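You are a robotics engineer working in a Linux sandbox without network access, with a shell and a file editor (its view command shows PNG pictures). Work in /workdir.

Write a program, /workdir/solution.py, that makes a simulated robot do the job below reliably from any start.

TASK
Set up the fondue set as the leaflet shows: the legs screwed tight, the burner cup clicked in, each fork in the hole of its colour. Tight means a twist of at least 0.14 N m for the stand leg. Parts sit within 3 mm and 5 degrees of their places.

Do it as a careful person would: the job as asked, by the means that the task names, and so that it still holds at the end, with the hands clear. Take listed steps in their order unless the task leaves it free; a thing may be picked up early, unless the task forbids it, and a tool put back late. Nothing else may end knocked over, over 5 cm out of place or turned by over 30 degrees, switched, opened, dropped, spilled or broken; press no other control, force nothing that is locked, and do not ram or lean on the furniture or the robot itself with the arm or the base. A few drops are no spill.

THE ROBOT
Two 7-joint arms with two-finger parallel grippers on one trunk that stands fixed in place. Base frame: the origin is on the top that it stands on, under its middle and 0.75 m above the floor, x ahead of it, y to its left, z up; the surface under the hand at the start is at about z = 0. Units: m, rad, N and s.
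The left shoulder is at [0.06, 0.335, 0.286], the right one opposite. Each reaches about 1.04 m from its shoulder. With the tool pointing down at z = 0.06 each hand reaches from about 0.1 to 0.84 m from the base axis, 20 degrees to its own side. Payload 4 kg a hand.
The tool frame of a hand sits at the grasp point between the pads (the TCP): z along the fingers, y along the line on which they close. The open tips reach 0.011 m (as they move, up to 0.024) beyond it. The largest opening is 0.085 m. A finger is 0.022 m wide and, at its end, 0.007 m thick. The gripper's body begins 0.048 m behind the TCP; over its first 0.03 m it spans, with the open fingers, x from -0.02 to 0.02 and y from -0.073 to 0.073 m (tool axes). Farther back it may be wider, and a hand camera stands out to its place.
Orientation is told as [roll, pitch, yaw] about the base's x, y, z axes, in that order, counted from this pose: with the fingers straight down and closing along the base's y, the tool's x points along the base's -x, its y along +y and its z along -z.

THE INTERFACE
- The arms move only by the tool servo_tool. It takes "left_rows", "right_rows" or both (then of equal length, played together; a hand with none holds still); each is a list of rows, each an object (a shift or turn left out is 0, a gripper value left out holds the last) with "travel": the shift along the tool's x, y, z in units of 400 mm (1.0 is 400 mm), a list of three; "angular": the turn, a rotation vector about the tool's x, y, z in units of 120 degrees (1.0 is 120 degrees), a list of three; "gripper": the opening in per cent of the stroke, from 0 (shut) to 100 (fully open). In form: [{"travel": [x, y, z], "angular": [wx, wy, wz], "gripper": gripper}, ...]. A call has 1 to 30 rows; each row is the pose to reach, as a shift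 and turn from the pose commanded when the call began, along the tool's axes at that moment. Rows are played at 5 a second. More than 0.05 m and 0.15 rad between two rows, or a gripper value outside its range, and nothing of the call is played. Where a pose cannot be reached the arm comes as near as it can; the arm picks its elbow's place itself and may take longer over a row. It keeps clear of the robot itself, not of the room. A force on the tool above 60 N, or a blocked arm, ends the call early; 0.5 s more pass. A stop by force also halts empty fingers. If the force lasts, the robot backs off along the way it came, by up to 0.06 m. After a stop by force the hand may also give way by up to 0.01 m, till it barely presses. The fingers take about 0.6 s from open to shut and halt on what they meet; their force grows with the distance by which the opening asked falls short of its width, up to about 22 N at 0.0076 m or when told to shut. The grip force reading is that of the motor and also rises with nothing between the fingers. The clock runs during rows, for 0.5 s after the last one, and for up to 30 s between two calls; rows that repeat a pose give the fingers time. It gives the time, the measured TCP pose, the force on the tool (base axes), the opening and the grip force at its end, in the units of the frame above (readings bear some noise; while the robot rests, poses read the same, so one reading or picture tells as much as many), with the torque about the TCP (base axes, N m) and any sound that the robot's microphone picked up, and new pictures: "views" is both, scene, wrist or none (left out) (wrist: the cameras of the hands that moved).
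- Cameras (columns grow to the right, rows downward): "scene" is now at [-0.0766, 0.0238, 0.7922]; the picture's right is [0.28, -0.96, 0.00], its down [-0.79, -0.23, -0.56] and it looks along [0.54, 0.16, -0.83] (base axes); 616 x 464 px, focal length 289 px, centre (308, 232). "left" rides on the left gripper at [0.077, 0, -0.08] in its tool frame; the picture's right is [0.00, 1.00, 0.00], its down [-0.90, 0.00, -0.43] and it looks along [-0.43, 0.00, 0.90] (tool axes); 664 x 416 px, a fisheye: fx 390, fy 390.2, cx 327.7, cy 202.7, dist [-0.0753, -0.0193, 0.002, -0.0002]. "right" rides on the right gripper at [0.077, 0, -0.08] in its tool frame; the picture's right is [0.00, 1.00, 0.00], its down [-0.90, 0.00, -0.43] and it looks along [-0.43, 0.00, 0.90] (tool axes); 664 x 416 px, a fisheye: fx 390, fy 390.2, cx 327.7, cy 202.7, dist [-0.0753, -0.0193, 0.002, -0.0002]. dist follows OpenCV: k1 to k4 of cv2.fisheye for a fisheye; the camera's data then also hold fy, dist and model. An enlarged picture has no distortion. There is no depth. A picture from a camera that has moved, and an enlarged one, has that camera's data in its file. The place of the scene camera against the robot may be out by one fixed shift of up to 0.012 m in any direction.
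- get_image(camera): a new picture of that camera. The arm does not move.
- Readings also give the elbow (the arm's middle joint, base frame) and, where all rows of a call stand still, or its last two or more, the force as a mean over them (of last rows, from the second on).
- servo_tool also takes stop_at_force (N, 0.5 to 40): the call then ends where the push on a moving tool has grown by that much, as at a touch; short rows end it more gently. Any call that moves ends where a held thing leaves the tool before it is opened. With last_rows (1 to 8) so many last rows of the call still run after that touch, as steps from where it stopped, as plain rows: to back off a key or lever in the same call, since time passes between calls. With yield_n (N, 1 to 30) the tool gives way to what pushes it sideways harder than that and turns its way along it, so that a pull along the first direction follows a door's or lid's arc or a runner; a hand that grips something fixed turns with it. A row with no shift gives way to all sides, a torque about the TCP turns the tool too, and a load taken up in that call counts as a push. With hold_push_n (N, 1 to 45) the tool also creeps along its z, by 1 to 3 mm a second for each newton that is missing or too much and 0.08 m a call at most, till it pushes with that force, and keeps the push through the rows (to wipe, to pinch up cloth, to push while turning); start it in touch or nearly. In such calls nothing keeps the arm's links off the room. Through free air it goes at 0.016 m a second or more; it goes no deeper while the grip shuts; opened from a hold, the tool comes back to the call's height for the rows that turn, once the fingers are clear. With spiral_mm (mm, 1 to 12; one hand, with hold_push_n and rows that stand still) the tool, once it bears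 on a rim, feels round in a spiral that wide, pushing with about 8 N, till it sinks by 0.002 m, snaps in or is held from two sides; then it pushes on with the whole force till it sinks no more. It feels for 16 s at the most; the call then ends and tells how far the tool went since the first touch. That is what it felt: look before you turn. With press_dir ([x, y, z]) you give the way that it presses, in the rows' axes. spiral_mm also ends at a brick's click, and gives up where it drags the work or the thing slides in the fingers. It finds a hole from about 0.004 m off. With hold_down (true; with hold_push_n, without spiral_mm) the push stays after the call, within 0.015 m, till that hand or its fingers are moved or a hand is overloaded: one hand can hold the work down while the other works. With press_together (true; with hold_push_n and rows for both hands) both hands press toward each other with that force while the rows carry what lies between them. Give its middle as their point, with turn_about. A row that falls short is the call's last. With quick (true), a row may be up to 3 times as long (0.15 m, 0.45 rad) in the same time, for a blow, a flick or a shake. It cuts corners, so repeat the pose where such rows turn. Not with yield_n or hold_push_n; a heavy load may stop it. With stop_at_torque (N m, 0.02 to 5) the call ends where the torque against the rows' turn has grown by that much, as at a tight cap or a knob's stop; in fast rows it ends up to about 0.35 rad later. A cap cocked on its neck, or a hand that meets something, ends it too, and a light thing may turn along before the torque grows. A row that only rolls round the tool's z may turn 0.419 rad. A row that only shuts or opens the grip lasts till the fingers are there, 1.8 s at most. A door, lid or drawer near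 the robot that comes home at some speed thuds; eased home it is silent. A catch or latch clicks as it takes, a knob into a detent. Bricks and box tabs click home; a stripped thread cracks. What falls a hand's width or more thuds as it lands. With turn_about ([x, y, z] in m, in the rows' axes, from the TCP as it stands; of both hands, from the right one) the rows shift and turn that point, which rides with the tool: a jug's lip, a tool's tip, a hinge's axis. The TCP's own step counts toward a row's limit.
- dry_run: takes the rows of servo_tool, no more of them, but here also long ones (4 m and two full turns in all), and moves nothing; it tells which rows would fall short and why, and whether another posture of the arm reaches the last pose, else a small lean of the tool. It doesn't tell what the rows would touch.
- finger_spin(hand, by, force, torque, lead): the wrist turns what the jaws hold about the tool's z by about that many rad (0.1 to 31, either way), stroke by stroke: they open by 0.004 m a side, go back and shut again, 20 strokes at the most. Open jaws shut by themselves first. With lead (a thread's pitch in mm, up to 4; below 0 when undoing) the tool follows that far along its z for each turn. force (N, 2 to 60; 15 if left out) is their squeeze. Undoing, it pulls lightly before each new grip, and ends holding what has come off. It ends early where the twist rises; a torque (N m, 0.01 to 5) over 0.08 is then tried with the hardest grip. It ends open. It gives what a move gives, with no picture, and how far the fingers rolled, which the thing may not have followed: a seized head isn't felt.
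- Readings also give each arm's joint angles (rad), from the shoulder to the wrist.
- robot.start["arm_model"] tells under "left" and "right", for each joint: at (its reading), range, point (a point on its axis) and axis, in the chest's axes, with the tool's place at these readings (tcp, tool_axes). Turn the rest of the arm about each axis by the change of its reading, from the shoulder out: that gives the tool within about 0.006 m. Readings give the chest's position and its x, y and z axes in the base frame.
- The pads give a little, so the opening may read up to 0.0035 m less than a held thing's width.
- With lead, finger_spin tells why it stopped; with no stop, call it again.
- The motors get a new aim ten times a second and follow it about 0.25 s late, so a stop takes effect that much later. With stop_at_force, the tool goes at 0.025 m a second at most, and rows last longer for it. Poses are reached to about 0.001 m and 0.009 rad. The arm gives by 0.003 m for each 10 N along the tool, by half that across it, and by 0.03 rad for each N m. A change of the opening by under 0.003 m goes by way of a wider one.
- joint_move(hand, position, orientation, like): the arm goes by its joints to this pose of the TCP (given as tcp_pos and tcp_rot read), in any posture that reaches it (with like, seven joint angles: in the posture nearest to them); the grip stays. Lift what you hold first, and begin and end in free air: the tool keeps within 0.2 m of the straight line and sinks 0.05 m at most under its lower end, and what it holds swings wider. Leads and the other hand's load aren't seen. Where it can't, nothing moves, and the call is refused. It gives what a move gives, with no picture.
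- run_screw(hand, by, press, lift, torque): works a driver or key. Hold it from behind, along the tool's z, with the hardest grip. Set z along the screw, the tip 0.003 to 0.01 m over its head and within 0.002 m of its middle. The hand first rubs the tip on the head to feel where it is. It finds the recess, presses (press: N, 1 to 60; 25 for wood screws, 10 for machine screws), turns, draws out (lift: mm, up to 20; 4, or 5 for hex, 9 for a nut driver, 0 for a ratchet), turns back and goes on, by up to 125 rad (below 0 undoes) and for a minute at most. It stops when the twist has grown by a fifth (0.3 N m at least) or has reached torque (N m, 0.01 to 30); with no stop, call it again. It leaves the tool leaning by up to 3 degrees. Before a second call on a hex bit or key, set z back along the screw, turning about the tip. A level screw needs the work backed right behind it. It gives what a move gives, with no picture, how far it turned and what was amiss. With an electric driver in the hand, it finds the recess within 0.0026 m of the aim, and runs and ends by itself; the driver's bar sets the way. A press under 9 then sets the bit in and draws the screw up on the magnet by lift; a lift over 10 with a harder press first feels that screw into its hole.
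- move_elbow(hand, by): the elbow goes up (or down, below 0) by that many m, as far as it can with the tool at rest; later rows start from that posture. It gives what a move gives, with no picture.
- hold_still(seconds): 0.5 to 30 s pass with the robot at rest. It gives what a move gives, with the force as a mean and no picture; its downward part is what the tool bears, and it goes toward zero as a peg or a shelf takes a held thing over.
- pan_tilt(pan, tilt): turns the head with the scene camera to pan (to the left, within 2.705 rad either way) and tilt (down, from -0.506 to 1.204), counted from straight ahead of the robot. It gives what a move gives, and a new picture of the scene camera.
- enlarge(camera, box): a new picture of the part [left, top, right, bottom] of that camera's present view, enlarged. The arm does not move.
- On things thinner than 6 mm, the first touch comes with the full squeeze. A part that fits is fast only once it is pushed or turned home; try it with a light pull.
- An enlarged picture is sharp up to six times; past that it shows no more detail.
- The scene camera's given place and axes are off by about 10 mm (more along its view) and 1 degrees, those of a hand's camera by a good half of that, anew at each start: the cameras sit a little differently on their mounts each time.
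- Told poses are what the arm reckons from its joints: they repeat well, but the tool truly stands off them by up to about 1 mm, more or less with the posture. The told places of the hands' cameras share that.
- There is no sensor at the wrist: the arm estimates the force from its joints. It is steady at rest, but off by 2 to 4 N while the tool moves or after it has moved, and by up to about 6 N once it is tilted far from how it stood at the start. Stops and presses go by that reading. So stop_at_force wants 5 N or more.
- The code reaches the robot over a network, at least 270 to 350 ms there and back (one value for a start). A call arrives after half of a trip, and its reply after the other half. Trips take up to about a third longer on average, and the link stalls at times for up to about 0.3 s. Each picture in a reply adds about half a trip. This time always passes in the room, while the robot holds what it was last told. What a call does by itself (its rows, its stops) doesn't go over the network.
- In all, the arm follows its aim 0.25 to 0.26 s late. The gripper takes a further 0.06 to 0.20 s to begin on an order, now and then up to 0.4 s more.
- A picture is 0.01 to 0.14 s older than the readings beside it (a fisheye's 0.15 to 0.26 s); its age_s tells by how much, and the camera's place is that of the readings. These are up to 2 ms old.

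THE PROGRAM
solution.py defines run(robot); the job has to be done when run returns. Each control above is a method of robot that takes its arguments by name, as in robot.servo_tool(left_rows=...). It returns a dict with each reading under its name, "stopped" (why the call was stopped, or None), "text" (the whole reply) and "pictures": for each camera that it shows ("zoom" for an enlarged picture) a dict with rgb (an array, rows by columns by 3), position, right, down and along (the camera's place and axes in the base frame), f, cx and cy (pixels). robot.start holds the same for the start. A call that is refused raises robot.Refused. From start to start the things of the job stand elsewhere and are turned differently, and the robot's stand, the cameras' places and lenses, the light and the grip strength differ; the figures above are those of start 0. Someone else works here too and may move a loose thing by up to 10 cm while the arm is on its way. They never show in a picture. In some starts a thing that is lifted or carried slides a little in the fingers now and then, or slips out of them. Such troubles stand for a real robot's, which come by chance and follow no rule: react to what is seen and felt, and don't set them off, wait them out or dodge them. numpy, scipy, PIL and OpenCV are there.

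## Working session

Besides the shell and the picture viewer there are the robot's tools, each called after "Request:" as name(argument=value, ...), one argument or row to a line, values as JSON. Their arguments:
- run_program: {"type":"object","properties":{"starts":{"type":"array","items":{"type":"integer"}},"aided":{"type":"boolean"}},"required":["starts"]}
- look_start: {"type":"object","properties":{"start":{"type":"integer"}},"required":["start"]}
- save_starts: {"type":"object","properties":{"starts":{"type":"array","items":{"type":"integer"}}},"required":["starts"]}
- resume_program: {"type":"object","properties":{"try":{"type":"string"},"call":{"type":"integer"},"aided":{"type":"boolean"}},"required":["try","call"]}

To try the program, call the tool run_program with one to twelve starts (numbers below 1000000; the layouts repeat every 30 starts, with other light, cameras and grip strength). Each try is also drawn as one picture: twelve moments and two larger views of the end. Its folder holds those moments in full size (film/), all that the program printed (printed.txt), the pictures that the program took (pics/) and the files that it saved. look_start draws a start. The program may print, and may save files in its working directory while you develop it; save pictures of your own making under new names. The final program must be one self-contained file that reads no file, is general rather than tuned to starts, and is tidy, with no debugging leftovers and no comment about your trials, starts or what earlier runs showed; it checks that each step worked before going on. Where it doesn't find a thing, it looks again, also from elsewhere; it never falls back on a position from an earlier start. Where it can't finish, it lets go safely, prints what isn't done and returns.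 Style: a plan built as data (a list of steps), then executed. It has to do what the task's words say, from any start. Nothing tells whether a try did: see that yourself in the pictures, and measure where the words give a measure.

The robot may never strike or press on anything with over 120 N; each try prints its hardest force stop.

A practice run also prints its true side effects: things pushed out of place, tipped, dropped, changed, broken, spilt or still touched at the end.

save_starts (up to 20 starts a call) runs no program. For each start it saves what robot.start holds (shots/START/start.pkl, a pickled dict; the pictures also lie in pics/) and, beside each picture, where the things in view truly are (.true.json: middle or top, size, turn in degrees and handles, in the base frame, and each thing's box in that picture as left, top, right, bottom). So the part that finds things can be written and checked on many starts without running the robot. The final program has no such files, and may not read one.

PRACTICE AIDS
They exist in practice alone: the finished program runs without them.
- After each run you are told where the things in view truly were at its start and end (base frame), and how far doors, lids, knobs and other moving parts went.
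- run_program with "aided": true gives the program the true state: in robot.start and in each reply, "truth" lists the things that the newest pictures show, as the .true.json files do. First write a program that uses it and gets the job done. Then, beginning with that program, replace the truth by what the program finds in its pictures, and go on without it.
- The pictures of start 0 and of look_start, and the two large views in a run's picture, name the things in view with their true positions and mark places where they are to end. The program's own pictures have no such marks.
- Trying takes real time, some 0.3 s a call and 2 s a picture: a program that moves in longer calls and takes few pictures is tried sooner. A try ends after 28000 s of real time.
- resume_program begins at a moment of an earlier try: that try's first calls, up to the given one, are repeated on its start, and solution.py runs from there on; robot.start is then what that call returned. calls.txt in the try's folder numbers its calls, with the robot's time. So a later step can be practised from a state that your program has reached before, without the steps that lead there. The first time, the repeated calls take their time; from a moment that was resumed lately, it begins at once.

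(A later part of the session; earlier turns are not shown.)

View /workdir/v/a.png

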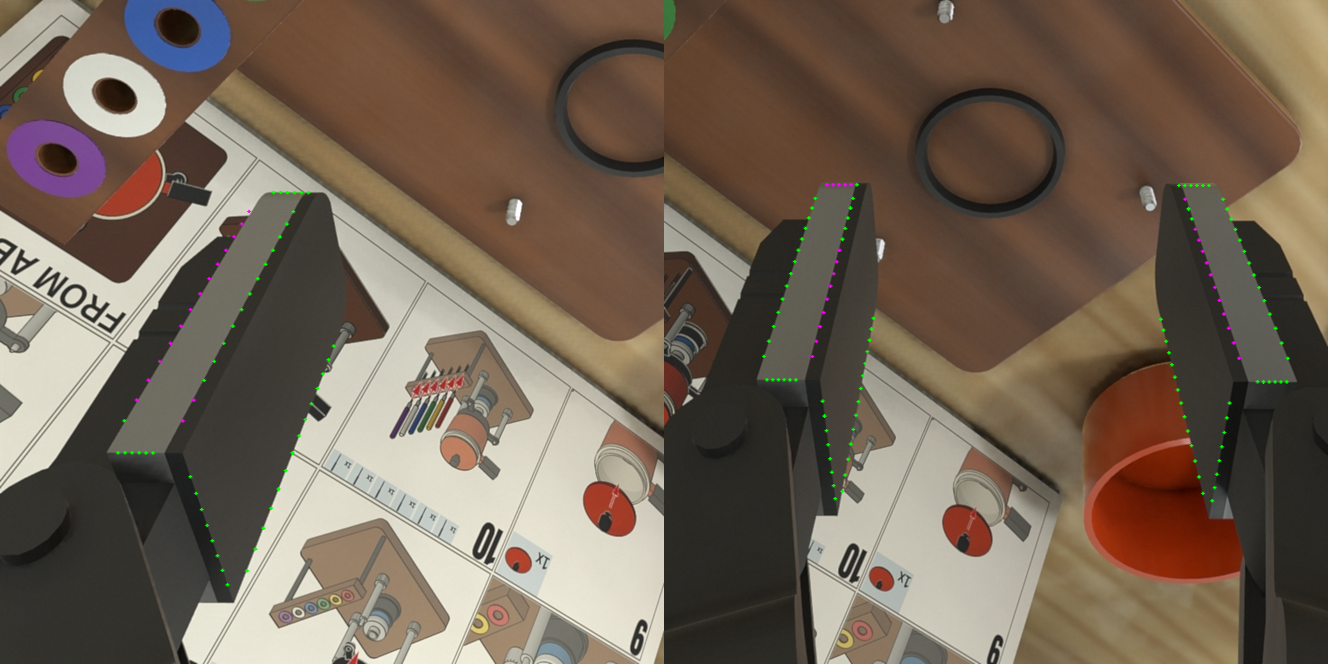

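```bash
cd /workdir && ls && ls src dev runs && wc -l src/* && cat src/a_base.py src/a2_outline.py
```

```text
__pycache__
dev
pics
runs
shots
solution.py
src
start0
v
dev:
V.py
build.sh
c1.py
cam3.pkl
e1.py
e2.py
e3.py
e4.py
e5.py
e6.py
f1.py
kin0.py
lay.py
lib0.py
lib1.py
logger.py
m1.py
m2.py
m3.py
m4.py
mock.py
model3.py
ortho.py
q006.pkl
sh.py
sheet.py
t1.py
tri.py
vis0.py
x1.py

runs:
002_start1
004_start0
005_start3
006_start3
007_start3
008_start3
009_start3
010_start3
011_start31
011_start32
011_start34
011_start35
012_start3
013_start3
014_start3
015_start3

src:
a2_outline.py
a_base.py
b_parts.py
c_vision.py
d_hand.py
e_plan.py
   98 src/a2_outline.py
  273 src/a_base.py
   99 src/b_parts.py
  227 src/c_vision.py
  168 src/d_hand.py
  105 src/e_plan.py
  970 total
"""Sets up the fondue set as its leaflet shows.

Parts are found and measured by fitting their outlines to camera pictures. Grasps and arm
postures are chosen against a simple model of the room. PLAN, at the end, lists the steps.
Lengths are in metres and angles in radians; poses are 4 x 4 matrices in the base frame.
"""
import math
from dataclasses import dataclass
from typing import Callable

import cv2
import numpy as np
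from scipy.spatial.transform import Rotation

# ------------------------------------------------------------------------------ geometry

X, Y, Z = np.eye(3)
DOWN = np.diag([-1.0, 1.0, -1.0, 1.0])  # the tool's pose at roll = pitch = yaw = 0
THIRD = 2 * math.pi / 3


class Setback(Exception):
    """Something did not work; the step may be tried again."""


def shift(x=0.0, y=0.0, z=0.0):
    pose = np.eye(4)
    pose[:3, 3] = x, y, z
    return pose


def spin(axis, angle):
    """Rotation matrices about a unit axis, for one angle or an array of angles."""
    cross = np.array([[0, -axis[2], axis[1]], [axis[2], 0, -axis[0]], [-axis[1], axis[0], 0]])
    angle = np.asarray(angle, float)[..., None, None]
    return np.eye(3) + np.sin(angle) * cross + (1 - np.cos(angle)) * (cross @ cross)


def frame(position, axes):
    pose = shift(*position)
    pose[:3, :3] = axes
    return pose


def turn(axis, angle):
    return frame((0, 0, 0), spin(axis, angle))


def twist(values):
    """The pose for a shift (first three values) and a rotation vector (last three)."""
    return frame(values[:3], cv2.Rodrigues(np.array(values[3:], float))[0])


def untwist(pose):
    return np.r_[pose[:3, 3], Rotation.from_matrix(pose[:3, :3]).as_rotvec()]


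def inverse(pose):
    return frame(-pose[:3, :3].T @ pose[:3, 3], pose[:3, :3].T)


def apply(pose, points):
    return np.asarray(points) @ pose[:3, :3].T + pose[:3, 3]


def raised(pose, height):
    return shift(z=height) @ pose


def apart(a, b):
    """Distance and angle between two poses."""
    step = untwist(inverse(a) @ b)
    return np.linalg.norm(step[:3]), np.linalg.norm(step[3:])


def unit(vector):
    return vector / (np.linalg.norm(vector, axis=-1, keepdims=True) + 1e-12)


def lean(pose):
    """Angle between the pose's z axis and the vertical."""
    return math.acos(np.clip(pose[2, 2], -1, 1))


def heading(vector):
    return math.atan2(vector[1], vector[0])


def around(count):
    return np.arange(count) * 2 * math.pi / count


# ------------------------------------------------------------------------------ solids

@dataclass
class Solid:
    """A box, or (with a ring radius) a tube round its z axis, grown by a skin."""
    pose: np.ndarray
    half: tuple
    ring: float = -1.0
    skin: float = 0.0

    def at(self, pose):
        return Solid(pose @ self.pose, self.half, self.ring, self.skin)

    def balls(self):
        """Points (with radius 0) that cover the outside of the solid."""
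        levels = np.linspace(-self.half[2], self.half[2], 2 + int(self.half[2] / 0.01))
        if self.ring < 0:
            rim = [(x * self.half[0], y * self.half[1]) for x in (-1, 0, 1) for y in (-1, 1)]
        else:
            outer = self.ring + self.half[0]
            rim = [(outer * math.cos(a), outer * math.sin(a)) for a in around(4 + int(outer * 250))]
        points = apply(self.pose, [(x, y, z) for x, y in rim for z in levels])
        return np.c_[points, np.zeros(len(points))]


def box(xs, ys, zs):
    middle = [(a + b) / 2 for a, b in (xs, ys, zs)]
    return Solid(shift(*middle), tuple(abs(b - a) / 2 for a, b in (xs, ys, zs)))


def tube(inner, outer, low, high):
    wall, ring = ((outer - inner) / 2, (outer + inner) / 2) if inner else (outer, 0.0)
    return Solid(shift(z=(low + high) / 2), (wall, 1.0, (high - low) / 2), ring)


def capsule(a, b, radius):
    a, b = np.asarray(a, float), np.asarray(b, float)
    along = unit(b - a)
    side = unit(np.cross(along, X if abs(along[0]) < 0.9 else Y))
    axes = np.array([side, np.cross(along, side), along]).T
    return Solid(frame((a + b) / 2, axes), (0, 0, np.linalg.norm(b - a) / 2), skin=radius)


class Obstacles:
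    """Signed distances to a list of solids."""

    def __init__(self, solids):
        self.poses = np.array([inverse(s.pose) for s in solids])
        self.half = np.array([s.half for s in solids], float)
        self.ring = np.array([s.ring for s in solids])
        self.skin = np.array([s.skin for s in solids])

    def each(self, points, which=slice(None)):
        poses, ring = self.poses[which], self.ring[which]
        local = np.abs(poses[:, :3, :3] @ points.T + poses[:, :3, 3:])
        tubes = ring >= 0
        local[tubes, 0] = np.abs(np.hypot(local[tubes, 0], local[tubes, 1]) - ring[tubes, None])
        local -= self.half[which][:, :, None]
        outside = np.sqrt((np.maximum(local, 0) ** 2).sum(1))
        return outside + np.minimum(local.max(1), 0) - self.skin[which][:, None]

    def gaps(self, balls, far=0.05):
        """The gap between each ball (x, y, z, radius) and the nearest solid, up to far."""
        points, middle = balls[:, :3], balls[:, :3].mean(0)
        spread = (np.linalg.norm(points - middle, axis=1) + balls[:, 3]).max()
        near = np.flatnonzero(self.each(middle[None])[:, 0] < spread + far)
        if not len(near):
            return np.full(len(balls), far)
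        return np.minimum(self.each(points, near).min(0) - balls[:, 3], far)


def carried(pose, balls):
    return np.c_[apply(pose, balls[:, :3]), balls[:, 3]]


# ------------------------------------------------------------------------------ arm and gripper

STROKE = 0.085
PAD_LENGTH, PAD_SEAM, PAD_THICKNESS = 0.0375, 0.0014, 0.0066
PAD_NOSE = 0.0092, 0.0015     # where the pad's rounded end shows against the background
SWIVELS = np.array([0, -0.3, 0.3, -0.6, 0.6, -0.95, 0.95])


def fingertip(opening):
    """How far the fingertips reach beyond the TCP."""
    return 0.0246 - 0.0575 + math.sqrt(0.0575 ** 2 - (opening / 2 - 0.006) ** 2)


def gripper_balls(opening):
    """The gripper and wrist in tool axes; all but the fingers are grown by a margin."""
    half, tip = opening / 2, fingertip(opening)
    side = [(x, y, tip, 0) for x in (-0.007, 0, 0.007) for y in (half, half + 0.0066)]
    side += [(x, y, tip - d, 0) for x in (-0.011, 0, 0.011) for y in (half, half + 0.0066)
             for d in (0.004, 0.011, 0.019, 0.028, PAD_LENGTH)]
    side += [(x, half + 0.013, tip - d, 0) for x in (-0.0075, 0, 0.0075) for d in (0.008, 0.02, 0.033)]
    for k in np.linspace(0, 1, 4):
        inner = (1 - k) * np.array([half + 0.007, tip - 0.05]) + k * np.array([0.013, -0.066])
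        outer = (1 - k) * np.array([half + 0.026, tip - 0.051]) + k * np.array([0.06 + half / 6, -0.075])
        for x in (-0.014, 0, 0.014):
            side += [(x, *inner, 0.008), (x * 0.7, *(inner + outer) / 2, 0.008), (x * 0.7, *outer, 0.009)]
    side = np.array(side)
    body = [(0, 0, -0.07, 0.025), (0, 0, -0.1, 0.044), (-0.042, 0, -0.11, 0.03),
            (0.083, 0, -0.093, 0.025), (0.055, 0, -0.115, 0.015)]
    body += [(0.056, y, -0.152, 0.026) for y in (-0.028, 0, 0.028)]
    body += [(0, 0, z, 0.055) for z in (-0.14, -0.18, -0.22, -0.26, -0.31)]
    return np.vstack([side, side * [1, -1, 1, 1], body])


def link_balls(shoulder, elbow, wrist):
    """Upper arm and forearm, grown by a margin, for arrays of elbow and wrist places."""
    points = [shoulder + k * (elbow - shoulder) for k in (0.4, 0.6, 0.8, 1.0)]
    points += [elbow + k * (wrist - elbow) for k in (0.25, 0.5, 0.75, 1.0)]
    points = np.stack(points, -2)
    return np.concatenate([points, np.full(points.shape[:-1] + (1,), 0.07)], -1)


class Arm:
    """Kinematics of one arm, taken from the robot's own model."""

    def __init__(self, model, chest):
        self.limits = np.array(model["range"])
        self.points = np.array(model["point"]) + chest
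        self.axes = unit(np.array(model["axis"]))
        self.tool = frame(np.array(model["tcp"]) + chest, np.array(model["tool_axes"]).T)
        points, axes, tool = self.forward(-np.array([model["at"]]))
        self.points, self.axes, self.tool = points[0], axes[0], tool[0]
        self.signs = np.sign(self.axes.sum(1))
        self.shoulder = np.r_[self.points[0, :2], self.points[1, 2]]
        self.upper, self.fore, self.hand = np.diff(np.r_[self.points[1::2, 2], self.tool[2, 3]])

    def forward(self, postures):
        """Joint places, joint axes and tool poses for an array of postures."""
        rotation, offset = np.tile(np.eye(3), (len(postures), 1, 1)), np.zeros((len(postures), 3))
        points, axes = [], []
        for point, axis, angle in zip(self.points, self.axes, postures.T):
            points.append(rotation @ point + offset)
            axes.append(rotation @ axis)
            rotation = rotation @ spin(axis, angle)
            offset = points[-1] - rotation @ point
        tool = np.tile(np.eye(4), (len(postures), 1, 1))
        tool[:, :3, :3] = rotation @ self.tool[:3, :3]
        tool[:, :3, 3] = rotation @ self.tool[:3, 3] + offset
        return np.stack(points, 1), np.stack(axes, 1), tool

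    def postures(self, pose):
        """Approximate postures [branch, swivel, joint] and their links; None if out of reach."""
        wrist = pose[:3, 3] - self.hand * pose[:3, 2]
        span = np.linalg.norm(wrist - self.shoulder)
        if not 0.258 < span < self.upper + self.fore - 0.02:
            return None
        along = (wrist - self.shoulder) / span
        up = unit(Z - along[2] * along)
        foot = (span ** 2 + self.upper ** 2 - self.fore ** 2) / (2 * span)
        out = np.outer(np.cos(SWIVELS), up) + np.outer(np.sin(SWIVELS), np.cross(along, up))
        elbow = self.shoulder + foot * along + math.sqrt(self.upper ** 2 - foot ** 2) * out
        upper, fore = unit(elbow - self.shoulder), unit(wrist - elbow)
        q1, q2 = np.arctan2(upper[:, 1], upper[:, 0]), np.arccos(upper[:, 2])
        axes = spin(Z, q1) @ spin(Y, q2)
        local = np.einsum("nij,ni->nj", axes, fore)
        q3, q4 = np.arctan2(local[:, 1], local[:, 0]), np.arccos(local[:, 2])
        rest = (axes @ spin(Z, q3) @ spin(Y, q4)).transpose(0, 2, 1) @ pose[:3, :3] @ self.tool[:3, :3].T
        q5, q6 = np.arctan2(rest[:, 1, 2], rest[:, 0, 2]), np.arccos(np.clip(rest[:, 2, 2], -1, 1))
        q7 = np.arctan2(rest[:, 2, 1], -rest[:, 2, 0])
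        pi = math.pi
        branches = [[q1 + a * pi, q2 * (1 - 2 * a), q3 + a * pi, q4, q5 + b * pi, q6 * (1 - 2 * b), q7 + b * pi]
                    for a in (0, 1) for b in (0, 1)]
        postures = np.array(branches).transpose(0, 2, 1) * self.signs
        return (postures + pi) % (2 * pi) - pi, link_balls(self.shoulder, elbow, wrist)

    def settle(self, posture, pose):
        """The exact posture for the pose next to an approximate one."""
        for _ in range(6):
            points, axes, tool = (a[0] for a in self.forward(posture[None]))
            miss = np.r_[pose[:3, 3] - tool[:3, 3], 0.3 * untwist(pose @ inverse(tool))[3:]]
            rates = np.c_[np.cross(axes, tool[:3, 3] - points), 0.3 * axes].T
            posture = posture + rates.T @ np.linalg.solve(rates @ rates.T + 1e-5 * np.eye(6), miss)
        return posture

    def slack(self, postures):
        """How far each joint is from the end of its range."""
        return np.minimum(postures - self.limits[:, 0], self.limits[:, 1] - postures)


# ------------------------------------------------------------------------------ outlines

RIDGE, GROOVE, CURVE = 0, 1, 2


class Outline:
    """Edge points of a shape. Each row: point, direction, the two faces' normals, sort of edge."""

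    def __init__(self, rows):
        self.rows = np.asarray(rows, float).reshape(-1, 13)

    def __add__(self, other):
        return Outline(np.vstack([self.rows, other.rows]))

    def at(self, pose):
        rows = self.rows.copy()
        rows[:, :12] = (rows[:, :12].reshape(-1, 3) @ pose[:3, :3].T).reshape(-1, 12)
        rows[:, :3] += pose[:3, 3]
        return Outline(rows)

    def facing(self, eye):
        """The rows of the edges that face an eye."""
        sight = unit(eye - self.rows[:, :3])
        a, b = (sight * self.rows[:, 6:9]).sum(1), (sight * self.rows[:, 9:12]).sum(1)
        shown = [np.maximum(a, b) > 0.12, np.minimum(a, b) > 0.12, a * b < 0]
        return self.rows[np.choose(self.rows[:, 12].astype(int), shown)]


NO_OUTLINE = Outline([])


def turned(*profile):
    """The outline of a body of revolution. The profile (radius, height; in mm) runs out along the
    underside, up the outside and in over the top; its first and last corners give no edge."""
    profile = np.array(profile) / 1000
    runs = unit(np.diff(profile, axis=0))
    normals = np.c_[runs[:, 1], -runs[:, 0]]

    def swept(pair, angles):
        return np.c_[pair[0] * np.cos(angles), pair[0] * np.sin(angles), np.full(len(angles), pair[1])]

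    rows = []
    for corner, before, after in zip(profile[1:-1], normals, normals[1:]):
        angles = around(12 + int(corner[0] * 800))
        sort = GROOVE if before[0] * after[1] - before[1] * after[0] < -0.05 else RIDGE
        rows.append(np.c_[swept(corner, angles), swept((1, 0), angles + math.pi / 2),
                          swept(before, angles), swept(after, angles), np.full(len(angles), sort)])
    angles, half = around(40), math.pi / 40
    for start, end, run, normal in zip(profile, profile[1:], runs, normals):
        count = int(np.linalg.norm(end - start) / 0.004) if normal[0] > 0.7 else 0
        for k in (np.arange(count) + 0.5) / max(count, 1):
            rows.append(np.c_[swept(start + k * (end - start), angles), swept(run, angles),
                              swept(normal, angles - half), swept(normal, angles + half), np.full(40, CURVE)])
    return Outline(np.vstack(rows))


def straight(a, b, one, other, count):
    """A straight edge between two faces with the given normals."""
    a, b = np.array(a, float), np.array(b, float)
    return Outline([[*(a + k * (b - a)), *unit(b - a), *one, *other, RIDGE] for k in (np.arange(count) + 0.5) / count])


def rectangle(xs, ys, height, inset, count):
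    """The straight parts of the edges round a level face."""
    edges = [straight((x, ys[0] + inset, height), (x, ys[1] - inset, height), Z, side * X, count)
             for x, side in zip(xs, (-1, 1))]
    edges += [straight((xs[0] + inset, y, height), (xs[1] - inset, y, height), Z, side * Y, count)
              for y, side in zip(ys, (-1, 1))]
    return sum(edges, NO_OUTLINE)


def finger_outline(opening):
    """The finger pads as the hand's camera sees them, in tool axes."""
    tip, root, edges = fingertip(opening), fingertip(opening) - PAD_LENGTH, []
    for side in (-1, 1):
        face, seam, back = (side * (opening / 2 + d) for d in (0, PAD_SEAM, PAD_THICKNESS))
        edges += [straight((0.011, y, root + 0.002), (0.011, y, tip - 0.006), X, X, 14) for y in (seam, back)]
        edges += [straight((-0.011, face, root + 0.002), (-0.011, face, tip - 0.006), -side * Y, -X, 14),
                  straight((0.011, seam + side * 0.0008, root), (0.011, back - side * 0.0008, root), X, X, 6),
                  straight((0.009, face, root), (-0.009, face, root), -side * Y, -side * Y, 8),
                  straight((PAD_NOSE[0], seam, tip - PAD_NOSE[1]), (PAD_NOSE[0], back, tip - PAD_NOSE[1]), X, X, 6)]
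    return sum(edges, NO_OUTLINE)


def finger_solids(opening):
    """What the gripper hides from its camera, in tool axes."""
    half, tip = opening / 2, fingertip(opening)
    solids = [box((-0.021, 0.021), (-0.04, 0.04), (-0.07, -0.047))]
    for side in (-1, 1):
        knuckle, pin = np.array([0, side * (half + 0.007), tip - 0.05]), np.array([0, side * (half + 0.026), tip - 0.051])
        root, crank = np.array([0, side * 0.013, -0.066]), np.array([0, side * (0.06 + half / 6), -0.075])
        solids += [box((-0.012, 0.012), (side * (half - 0.0005), side * (half + 0.014)), (tip - 0.05, tip + 0.0005))]
        for a, b, width in ((knuckle, root, 0.0135), (knuckle, pin, 0.008), (pin, crank, 0.008)):
            link = capsule(a, b, 0.007)
            solids.append(Solid(link.pose, (0, width, link.half[2]), skin=0.007))
    return solids
```

```bash
cd /workdir && cat src/b_parts.py src/c_vision.py
```

```text
# ------------------------------------------------------------------------------ the parts

@dataclass
class Hold:
    """How an upright part is held: across it, or by its wall at a radius from its axis."""
    width: float
    low: float              # height on the part that the fingertips reach down to
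    slack: float            # how much wider than the part the fingers open
    radius: float = 0.0
    slope: float = 0.0      # of the wall
    bearings: tuple = tuple(around(24))


@dataclass
class Kind:
    """The shape of a part, in a frame with z along its axis and the origin at its lower end."""
    name: str
    solids: list
    hold: Hold = None
    depth: float = 0.0                   # how far it goes into or over what takes it
    turns: tuple = tuple(around(24))     # turns about its axis in which it fits its place
    lying: tuple = None                  # where along its axis it is held when it lies

    def balls(self):
        return np.vstack([solid.balls() for solid in self.solids])


BOARD_TOP = 0.018
HOLDER_TOP = 0.128
STUDS = [apply(turn(Z, a), [0.075, 0, 0]) for a in around(3)]
HOLES = [np.array([(k - 2.5) * 0.031, -0.155, 0]) for k in range(6)]
FORK_COLOURS = ("red", "yellow", "green", "blue", "white", "purple")

BOARD = Kind("board", [box((-0.108, 0.108), (-0.185, 0.1), (0, BOARD_TOP)), tube(0.0285, 0.034, BOARD_TOP, 0.021),
                       box((-0.105, 0.105), (-0.173, -0.137), (0.114, HOLDER_TOP))]
             + [tube(0, 0.005, BOARD_TOP, 0.114).at(shift(x, -0.155)) for x in (-0.097, 0.097)]
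             + [tube(0, 0.003, BOARD_TOP, 0.030).at(shift(*stud)) for stud in STUDS])
LEG = Kind("leg", [tube(0, 0.013, 0, 0.016), tube(0, 0.008, 0, 0.0785), tube(0, 0.004, 0, 0.093)],
           Hold(0.016, 0.037, 0.022), depth=0.012, lying=0.05)
CUP = Kind("burner cup", [tube(0.023, 0.028, 0, 0.024), tube(0, 0.028, 0, 0.003)],
           Hold(0.056, 0.007, 0.016), depth=0.004)
TIN = Kind("fuel tin", [tube(0, 0.0225, 0, 0.038)], Hold(0.045, 0.024, 0.016), depth=0.021)
DAMPER = Kind("damper", [tube(0, 0.026, 0, 0.0066), tube(0, 0.025, 0, 0.0097), tube(0.009, 0.012, 0, 0.018)],
              Hold(0.052, 0.0018, 0.016), depth=0.006)
RING = Kind("pot ring", [tube(0.04, 0.0465, 0, 0.016)]
            + [box((0.045, 0.068), (-0.008, 0.008), (0, 0.0055)).at(turn(Z, a)) for a in around(3)]
            + [tube(0.0049, 0.0105, 0, 0.0055).at(shift(*stud)) for stud in STUDS],
            Hold(0.0065, 0.002, 0.018, 0.0428, bearings=tuple(a + b for a in around(3) for b in (-0.8, -0.52, -0.25))),
            depth=0.015, turns=tuple(around(3)))
POT = Kind("pot", [tube(0.0535, 0.058, 0.035, 0.0605), tube(0.051, 0.0555, 0.008, 0.035), tube(0, 0.053, 0.008, 0.012),
                   tube(0, 0.039, 0, 0.012), box((0.058, 0.122), (-0.011, 0.011), (0.04, 0.058))],
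           Hold(0.004, 0.04, 0.02, 0.0553, 0.08), depth=0.008, turns=(0.0,))
CROCK = Kind("crock", [tube(0.0496, 0.0535, 0.045, 0.0575), tube(0.05, 0.059, 0.046, 0.0495),
                       tube(0.046, 0.051, 0.022, 0.046), tube(0.042, 0.047, 0, 0.022), tube(0, 0.044, 0, 0.005)],
             Hold(0.0094, 0.044, 0.016, 0.0541), depth=0.046)
LID = Kind("lid", [tube(0, 0.054, 0, 0.011), tube(0, 0.006, 0, 0.025), tube(0, 0.012, 0.025, 0.037)],
           Hold(0.024, 0.018, 0.02), depth=0.006)
FORK = Kind("fork", [tube(0, 0.0037, 0, 0.022), tube(0, 0.0017, 0, 0.09), tube(0, 0.0045, 0.09, 0.101),
                     tube(0, 0.0065, 0.101, 0.177)], Hold(0.013, 0.125, 0.007), depth=0.101, lying=0.129)


@dataclass(eq=False)
class Part:
    name: str
    kind: Kind
    pose: np.ndarray = None     # None while it has not been found
    fitted: bool = False

    def solids(self):
        return [] if self.pose is None else [solid.at(self.pose) for solid in self.kind.solids]


def room(board):
    """The furniture, the leaflet and the robot's stand; the board lies in the table's middle."""
    middle = shift(*apply(board, [0, -0.0425, 0]))
    solids = [box((-2, 2), (-1.6, -0.595), (-1, 2)), box((0.33, 1.3), (-2, 2), (-1, 2)),
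              box((-0.3, 0.4), (0.595, 1.3), (-1, 0.19))]
    solids += [box((0.122 + 0.25 * z, 0.26), (-0.23, 0.23), (0, z + 0.04)) for z in np.arange(0, 0.3, 0.04)]
    return [solid.at(middle) for solid in solids] + STAND


STAND = [tube(0, 0.052, 0, 0.05), box((-0.09, 0.045), (-0.035, 0.035), (0, 0.13)),
         capsule((-0.02, 0, 0.1), (-0.09, 0, 0.8), 0.03)]
STAND += [capsule((0.06, y, 0), (0.06, y, 0.29), 0.052) for y in (-0.33, 0.33)]


def grasps(part, tilt):
    """Tool poses that hold the part, with the tool tilted about the line its fingers close on."""
    hold, pose = part.kind.hold, part.pose
    tool = DOWN @ shift(z=0.008 - fingertip(hold.width))
    if lean(pose) > 1:
        along = unit(pose[:3, 2] * [1, 1, 0])
        spot = frame(apply(pose, [0, 0, part.kind.lying]), np.array([along, np.cross(Z, along), Z]).T)
        return [spot @ turn(Y, tilt) @ turn(Z, side) @ tool for side in (0, math.pi)]
    height = hold.low + 0.008 * math.cos(tilt) + 0.009 * abs(math.sin(tilt))
    spot = shift(0, hold.radius, height) @ turn(X, -hold.slope) @ turn(Y, tilt) @ tool
    return [pose @ turn(Z, bearing) @ spot for bearing in hold.bearings]


# ------------------------------------------------------------------------------ pictures

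def camera_pose(picture):
    axes = np.array([picture["right"], picture["down"], picture["along"]]).T
    return frame(picture["position"], Rotation.from_matrix(axes).as_matrix())


def sample(image, pixels):
    """The image's values at an array [row, column, 2] of pixel places."""
    return cv2.remap(image, np.ascontiguousarray(pixels, np.float32), None, cv2.INTER_LINEAR,
                     borderMode=cv2.BORDER_REPLICATE)


class Picture:
    """A picture without distortion, with the poses of its camera and of the tool that carries it."""

    def __init__(self, data, lens, opening=None):
        self.rgb, self.focal = data["rgb"], data["f"]
        self.centre = np.array([data["cx"], data["cy"]]) - 0.5
        self.size = np.array(self.rgb.shape[1::-1])
        self.lens, self.told = lens, camera_pose(data)
        self.tool = self.told @ inverse(lens.mount)
        self.fingers = [] if opening is None else [solid.at(self.tool) for solid in finger_solids(opening)]
        self.smooth = cv2.GaussianBlur(16 * np.sqrt(self.rgb.astype(np.float32) + 8), (0, 0), 0.8)
        self.maps = {}

    @property
    def pose(self):
        return self.told @ self.lens.error

    def pixels(self, points):
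        """Where points given in the camera's axes appear."""
        return points[..., :2] * (self.focal / np.maximum(points[..., 2:], 0.01)) + self.centre

    def holds(self, pixels):
        return ((pixels > 3) & (pixels < self.size - 4)).all(-1)

    def edge_map(self, blur):
        """Edge strength (up to 1) times the cosine and sine of twice the edge's direction."""
        blur = max(1, round(blur))
        if blur not in self.maps:
            across, down = (cv2.Sobel(self.smooth, -1, *order, scale=0.25) for order in ((1, 0), (0, 1)))
            field = np.dstack([(down * down - across * across).sum(2), -2 * (across * down).sum(2)])
            strength = np.hypot(field[..., :1], field[..., 1:])
            self.maps[blur] = cv2.GaussianBlur(field / (strength + 150), (0, 0), blur)
        return self.maps[blur]

    def edges_near(self, pixels, normals, reach):
        """For each pixel the offset along its normal to the likeliest edge, and that edge's strength."""
        offsets = np.arange(-reach - 1, reach + 1.01, 0.5)
        lines = pixels[:, None] + offsets[:, None] * normals[:, None]
        beside = 1.5 * (normals[:, ::-1] * [1, -1])[:, None]
        colours = sum(sample(self.smooth, lines + k * beside) for k in (-1, 0, 1)) / 3
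        slope = np.linalg.norm(colours[:, 2:] - colours[:, :-2], axis=2)
        before, here, after, offsets = slope[:, :-2], slope[:, 1:-1], slope[:, 2:], offsets[2:-2]
        merit = np.sqrt(here) * (here >= before) * (here > after) * np.exp(-1.5 * (offsets / reach) ** 2)
        best = np.arange(len(pixels)), merit.argmax(1)
        bend = np.minimum(before[best] - 2 * here[best] + after[best], -1e-6)
        return offsets[best[1]] + 0.25 * (before[best] - after[best]) / bend, here[best] * (merit[best] > 0)


class Lens:
    """A camera: where it is said to sit on its carrier, and by how much it truly sits otherwise."""

    def __init__(self, link, name, carrier):
        self.link, self.name = link, name
        self.error = np.eye(4)
        self.note(link.robot.start["pictures"][name], carrier)

    def note(self, picture, carrier):
        self.data = {key: value for key, value in picture.items() if key != "rgb"}
        self.size = np.array(picture["rgb"].shape[1::-1])
        self.mount = inverse(carrier) @ camera_pose(picture)

    def raw_pixels(self, spots):
        """Where directions (x / z, y / z) fall in the camera's own picture."""
        data = self.data
        if data.get("model") == "fisheye":
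            spots = cv2.fisheye.distortPoints(spots[None], np.eye(3), np.array(data["dist"], float))[0]
        return spots * data["f"] + [data["cx"], data["cy"]]

    def look(self, carrier, points, opening=None):
        """A picture enlarged round some points."""
        rays = apply(inverse(carrier @ self.mount @ self.error), points)
        spots = np.clip(rays[:, :2] / np.maximum(rays[:, 2:], 0.01), -1.2, 1.2)
        middle, half = (spots.max(0) + spots.min(0)) / 2, np.ptp(spots, axis=0) / 2
        if self.data.get("model") == "fisheye":
            half = max(half.max() * 1.08, 0.2) * np.array([1, 0.15])
        else:
            half = max((half / self.size).max() * 1.08, 1 / (12 * self.data["f"])) * self.size
        low, high = self.raw_pixels(np.array([middle - half, middle + half]))
        width = np.minimum(high - low, self.size)
        low = np.clip(low, 0, self.size - width)
        reply = self.link.call("enlarge", camera=self.name, box=[int(v) for v in (*low, *(low + width))])
        return Picture(reply["pictures"]["zoom"], self, opening)


# ------------------------------------------------------------------------------ fitting outlines

class Guess:
    """A pose being refined: it may shift and turn about a pivot by about the given spreads."""

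    def __init__(self, start, spreads, pivot=None):
        self.pivot = shift(*start[:3, 3]) if pivot is None else pivot
        self.rest = inverse(self.pivot) @ start
        self.spreads, self.values = np.array(spreads, float), np.zeros(6)

    @property
    def pose(self):
        return self.pivot @ twist(self.values) @ self.rest


def unhidden(points, eye, solids):
    """Which points an eye sees past some solids."""
    clear = np.ones(len(points), bool)
    if not solids or not len(points):
        return clear
    obstacles, lengths = Obstacles(solids), np.linalg.norm(eye - points, axis=1)
    middle = points.mean(0)
    way = obstacles.each(np.linspace(middle, eye, 12)).min(1)
    near = np.flatnonzero(way < np.linalg.norm(points - middle, axis=1).max() + lengths.max() / 20)
    rays, gone = (eye - points) / lengths[:, None], np.full(len(points), 0.003)
    for _ in range(22 if len(near) else 0):
        open_ = np.flatnonzero(clear & (gone < lengths - 0.02))
        if not len(open_):
            break
        gaps = obstacles.each(points[open_] + gone[open_, None] * rays[open_], near).min(0)
        clear[open_] = gaps > -0.0004
        gone[open_] += np.maximum(gaps, 0) + 0.0015
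    return clear


class Sighting:
    """A shape in a picture. body() and camera() give their present poses in the base frame."""

    def __init__(self, picture, outline, body, solids=(), others=(), camera=None):
        self.picture, self.outline, self.body = picture, outline, body
        self.solids, self.others = list(solids), list(others)
        self.camera = camera or (lambda: picture.pose)
        self.choose()

    def choose(self):
        """Keep the edges that should show in the picture."""
        body, eye = self.body(), self.camera()[:3, 3]
        self.rows = self.outline.facing(apply(inverse(body), eye))
        self.facing = len(self.rows)
        self.rows = self.rows[self.picture.holds(self.pixels())]
        solids = [solid.at(body) for solid in self.solids] + self.others
        self.rows = self.rows[unhidden(apply(body, self.rows[:, :3]), eye, solids)]

    def pixels(self, along=0.0):
        view = inverse(self.camera()) @ self.body()
        return self.picture.pixels(apply(view, self.rows[:, :3] + along * self.rows[:, 3:6]))

    def measure(self, reach):
        """Look for each edge within so many pixels of where it should be."""
        pixels = self.pixels()
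        self.normals = unit(self.pixels(1e-4) - pixels)[:, ::-1] * [1, -1]
        offsets, self.strengths = np.zeros((2, 0))
        if len(pixels):
            offsets, self.strengths = self.picture.edges_near(pixels, self.normals, reach)
        self.found = pixels + offsets[:, None] * self.normals

    def misses(self):
        return ((self.pixels() - self.found) * self.normals).sum(1)

    def support(self):
        """The share of the expected edges that the picture shows in their places."""
        self.measure(3)
        slack = 0.7 + 0.00025 * self.picture.focal / np.linalg.norm(self.body()[:3, 3] - self.camera()[:3, 3])
        return ((np.abs(self.misses()) < slack) & (self.strengths > 3)).sum() / max(len(self.rows), 25)

    def scores(self, shifts, step):
        """How well the edges fit with the body shifted by each of some vectors, a step apart."""
        if len(self.rows) < 10:
            return np.zeros(len(shifts))
        camera, every = inverse(self.camera()), slice(None, None, 1 + len(self.rows) // 140)
        points = apply(camera @ self.body(), self.rows[every, :3])
        along = unit(self.pixels(1e-4) - self.pixels())[every]
        doubled = np.c_[along[:, 0] ** 2 - along[:, 1] ** 2, 2 * along[:, 0] * along[:, 1]].astype(np.float32)
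        field = self.picture.edge_map(0.45 * step * self.picture.focal / max(points[:, 2].mean(), 0.05))
        pixels = self.picture.pixels(points.astype(np.float32) + (shifts @ camera[:3, :3].T).astype(np.float32)[:, None])
        return np.einsum("snk,nk->s", sample(field, pixels), doubled) / len(doubled)


def refine(sightings, guesses, reaches=(6, 4, 3, 2)):
    """Adjust the guesses till the outlines lie on the pictures' edges."""
    free = [(guess, k) for guess in guesses for k in np.flatnonzero(guess.spreads)]
    for stage, reach in enumerate(reaches):
        for sighting in sightings:
            if stage == len(reaches) - 2:
                sighting.choose()
            sighting.measure(reach)
        misses = np.concatenate([s.misses() for s in sightings])
        trust = np.concatenate([np.clip((s.strengths - 1.5) / 4, 0, 1) for s in sightings])
        rates = []
        for guess, k in free:
            guess.values[k] += 1e-5
            rates.append((np.concatenate([s.misses() for s in sightings]) - misses) * guess.spreads[k] / 1e-5)
            guess.values[k] -= 1e-5
        rates, gone = np.array(rates), np.array([guess.values[k] / guess.spreads[k] for guess, k in free])
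        change = np.zeros(len(free))
        for scale in reach * np.array([0.6, 0.4, 0.3, 0.25, 0.25]):
            weighted = rates * (0.5 * trust / (1 + ((misses + change @ rates) / scale) ** 2) ** 2)
            change = -np.linalg.solve(weighted @ rates.T + np.eye(len(free)), weighted @ misses + gone)
        for (guess, k), amount in zip(free, change):
            guess.values[k] += amount * guess.spreads[k]


def lattice(step, *spans):
    """Points a step apart, out to either side by each of some vectors."""
    points = np.zeros((1, 3))
    for span in spans:
        count = round(np.linalg.norm(span) / step)
        points = (points[:, None] + np.outer(np.arange(-count, count + 1) * step, unit(np.array(span)))).reshape(-1, 3)
    return points


def peaks(points, scores, spacing, count):
    """The best-scoring points that lie some way apart."""
    scores, best = scores.copy(), []
    while len(best) < count and len(scores) and scores.max() > 0:
        best.append(scores.argmax())
        scores[np.linalg.norm(points - points[best[-1]], axis=1) < spacing] = 0
    return best
```

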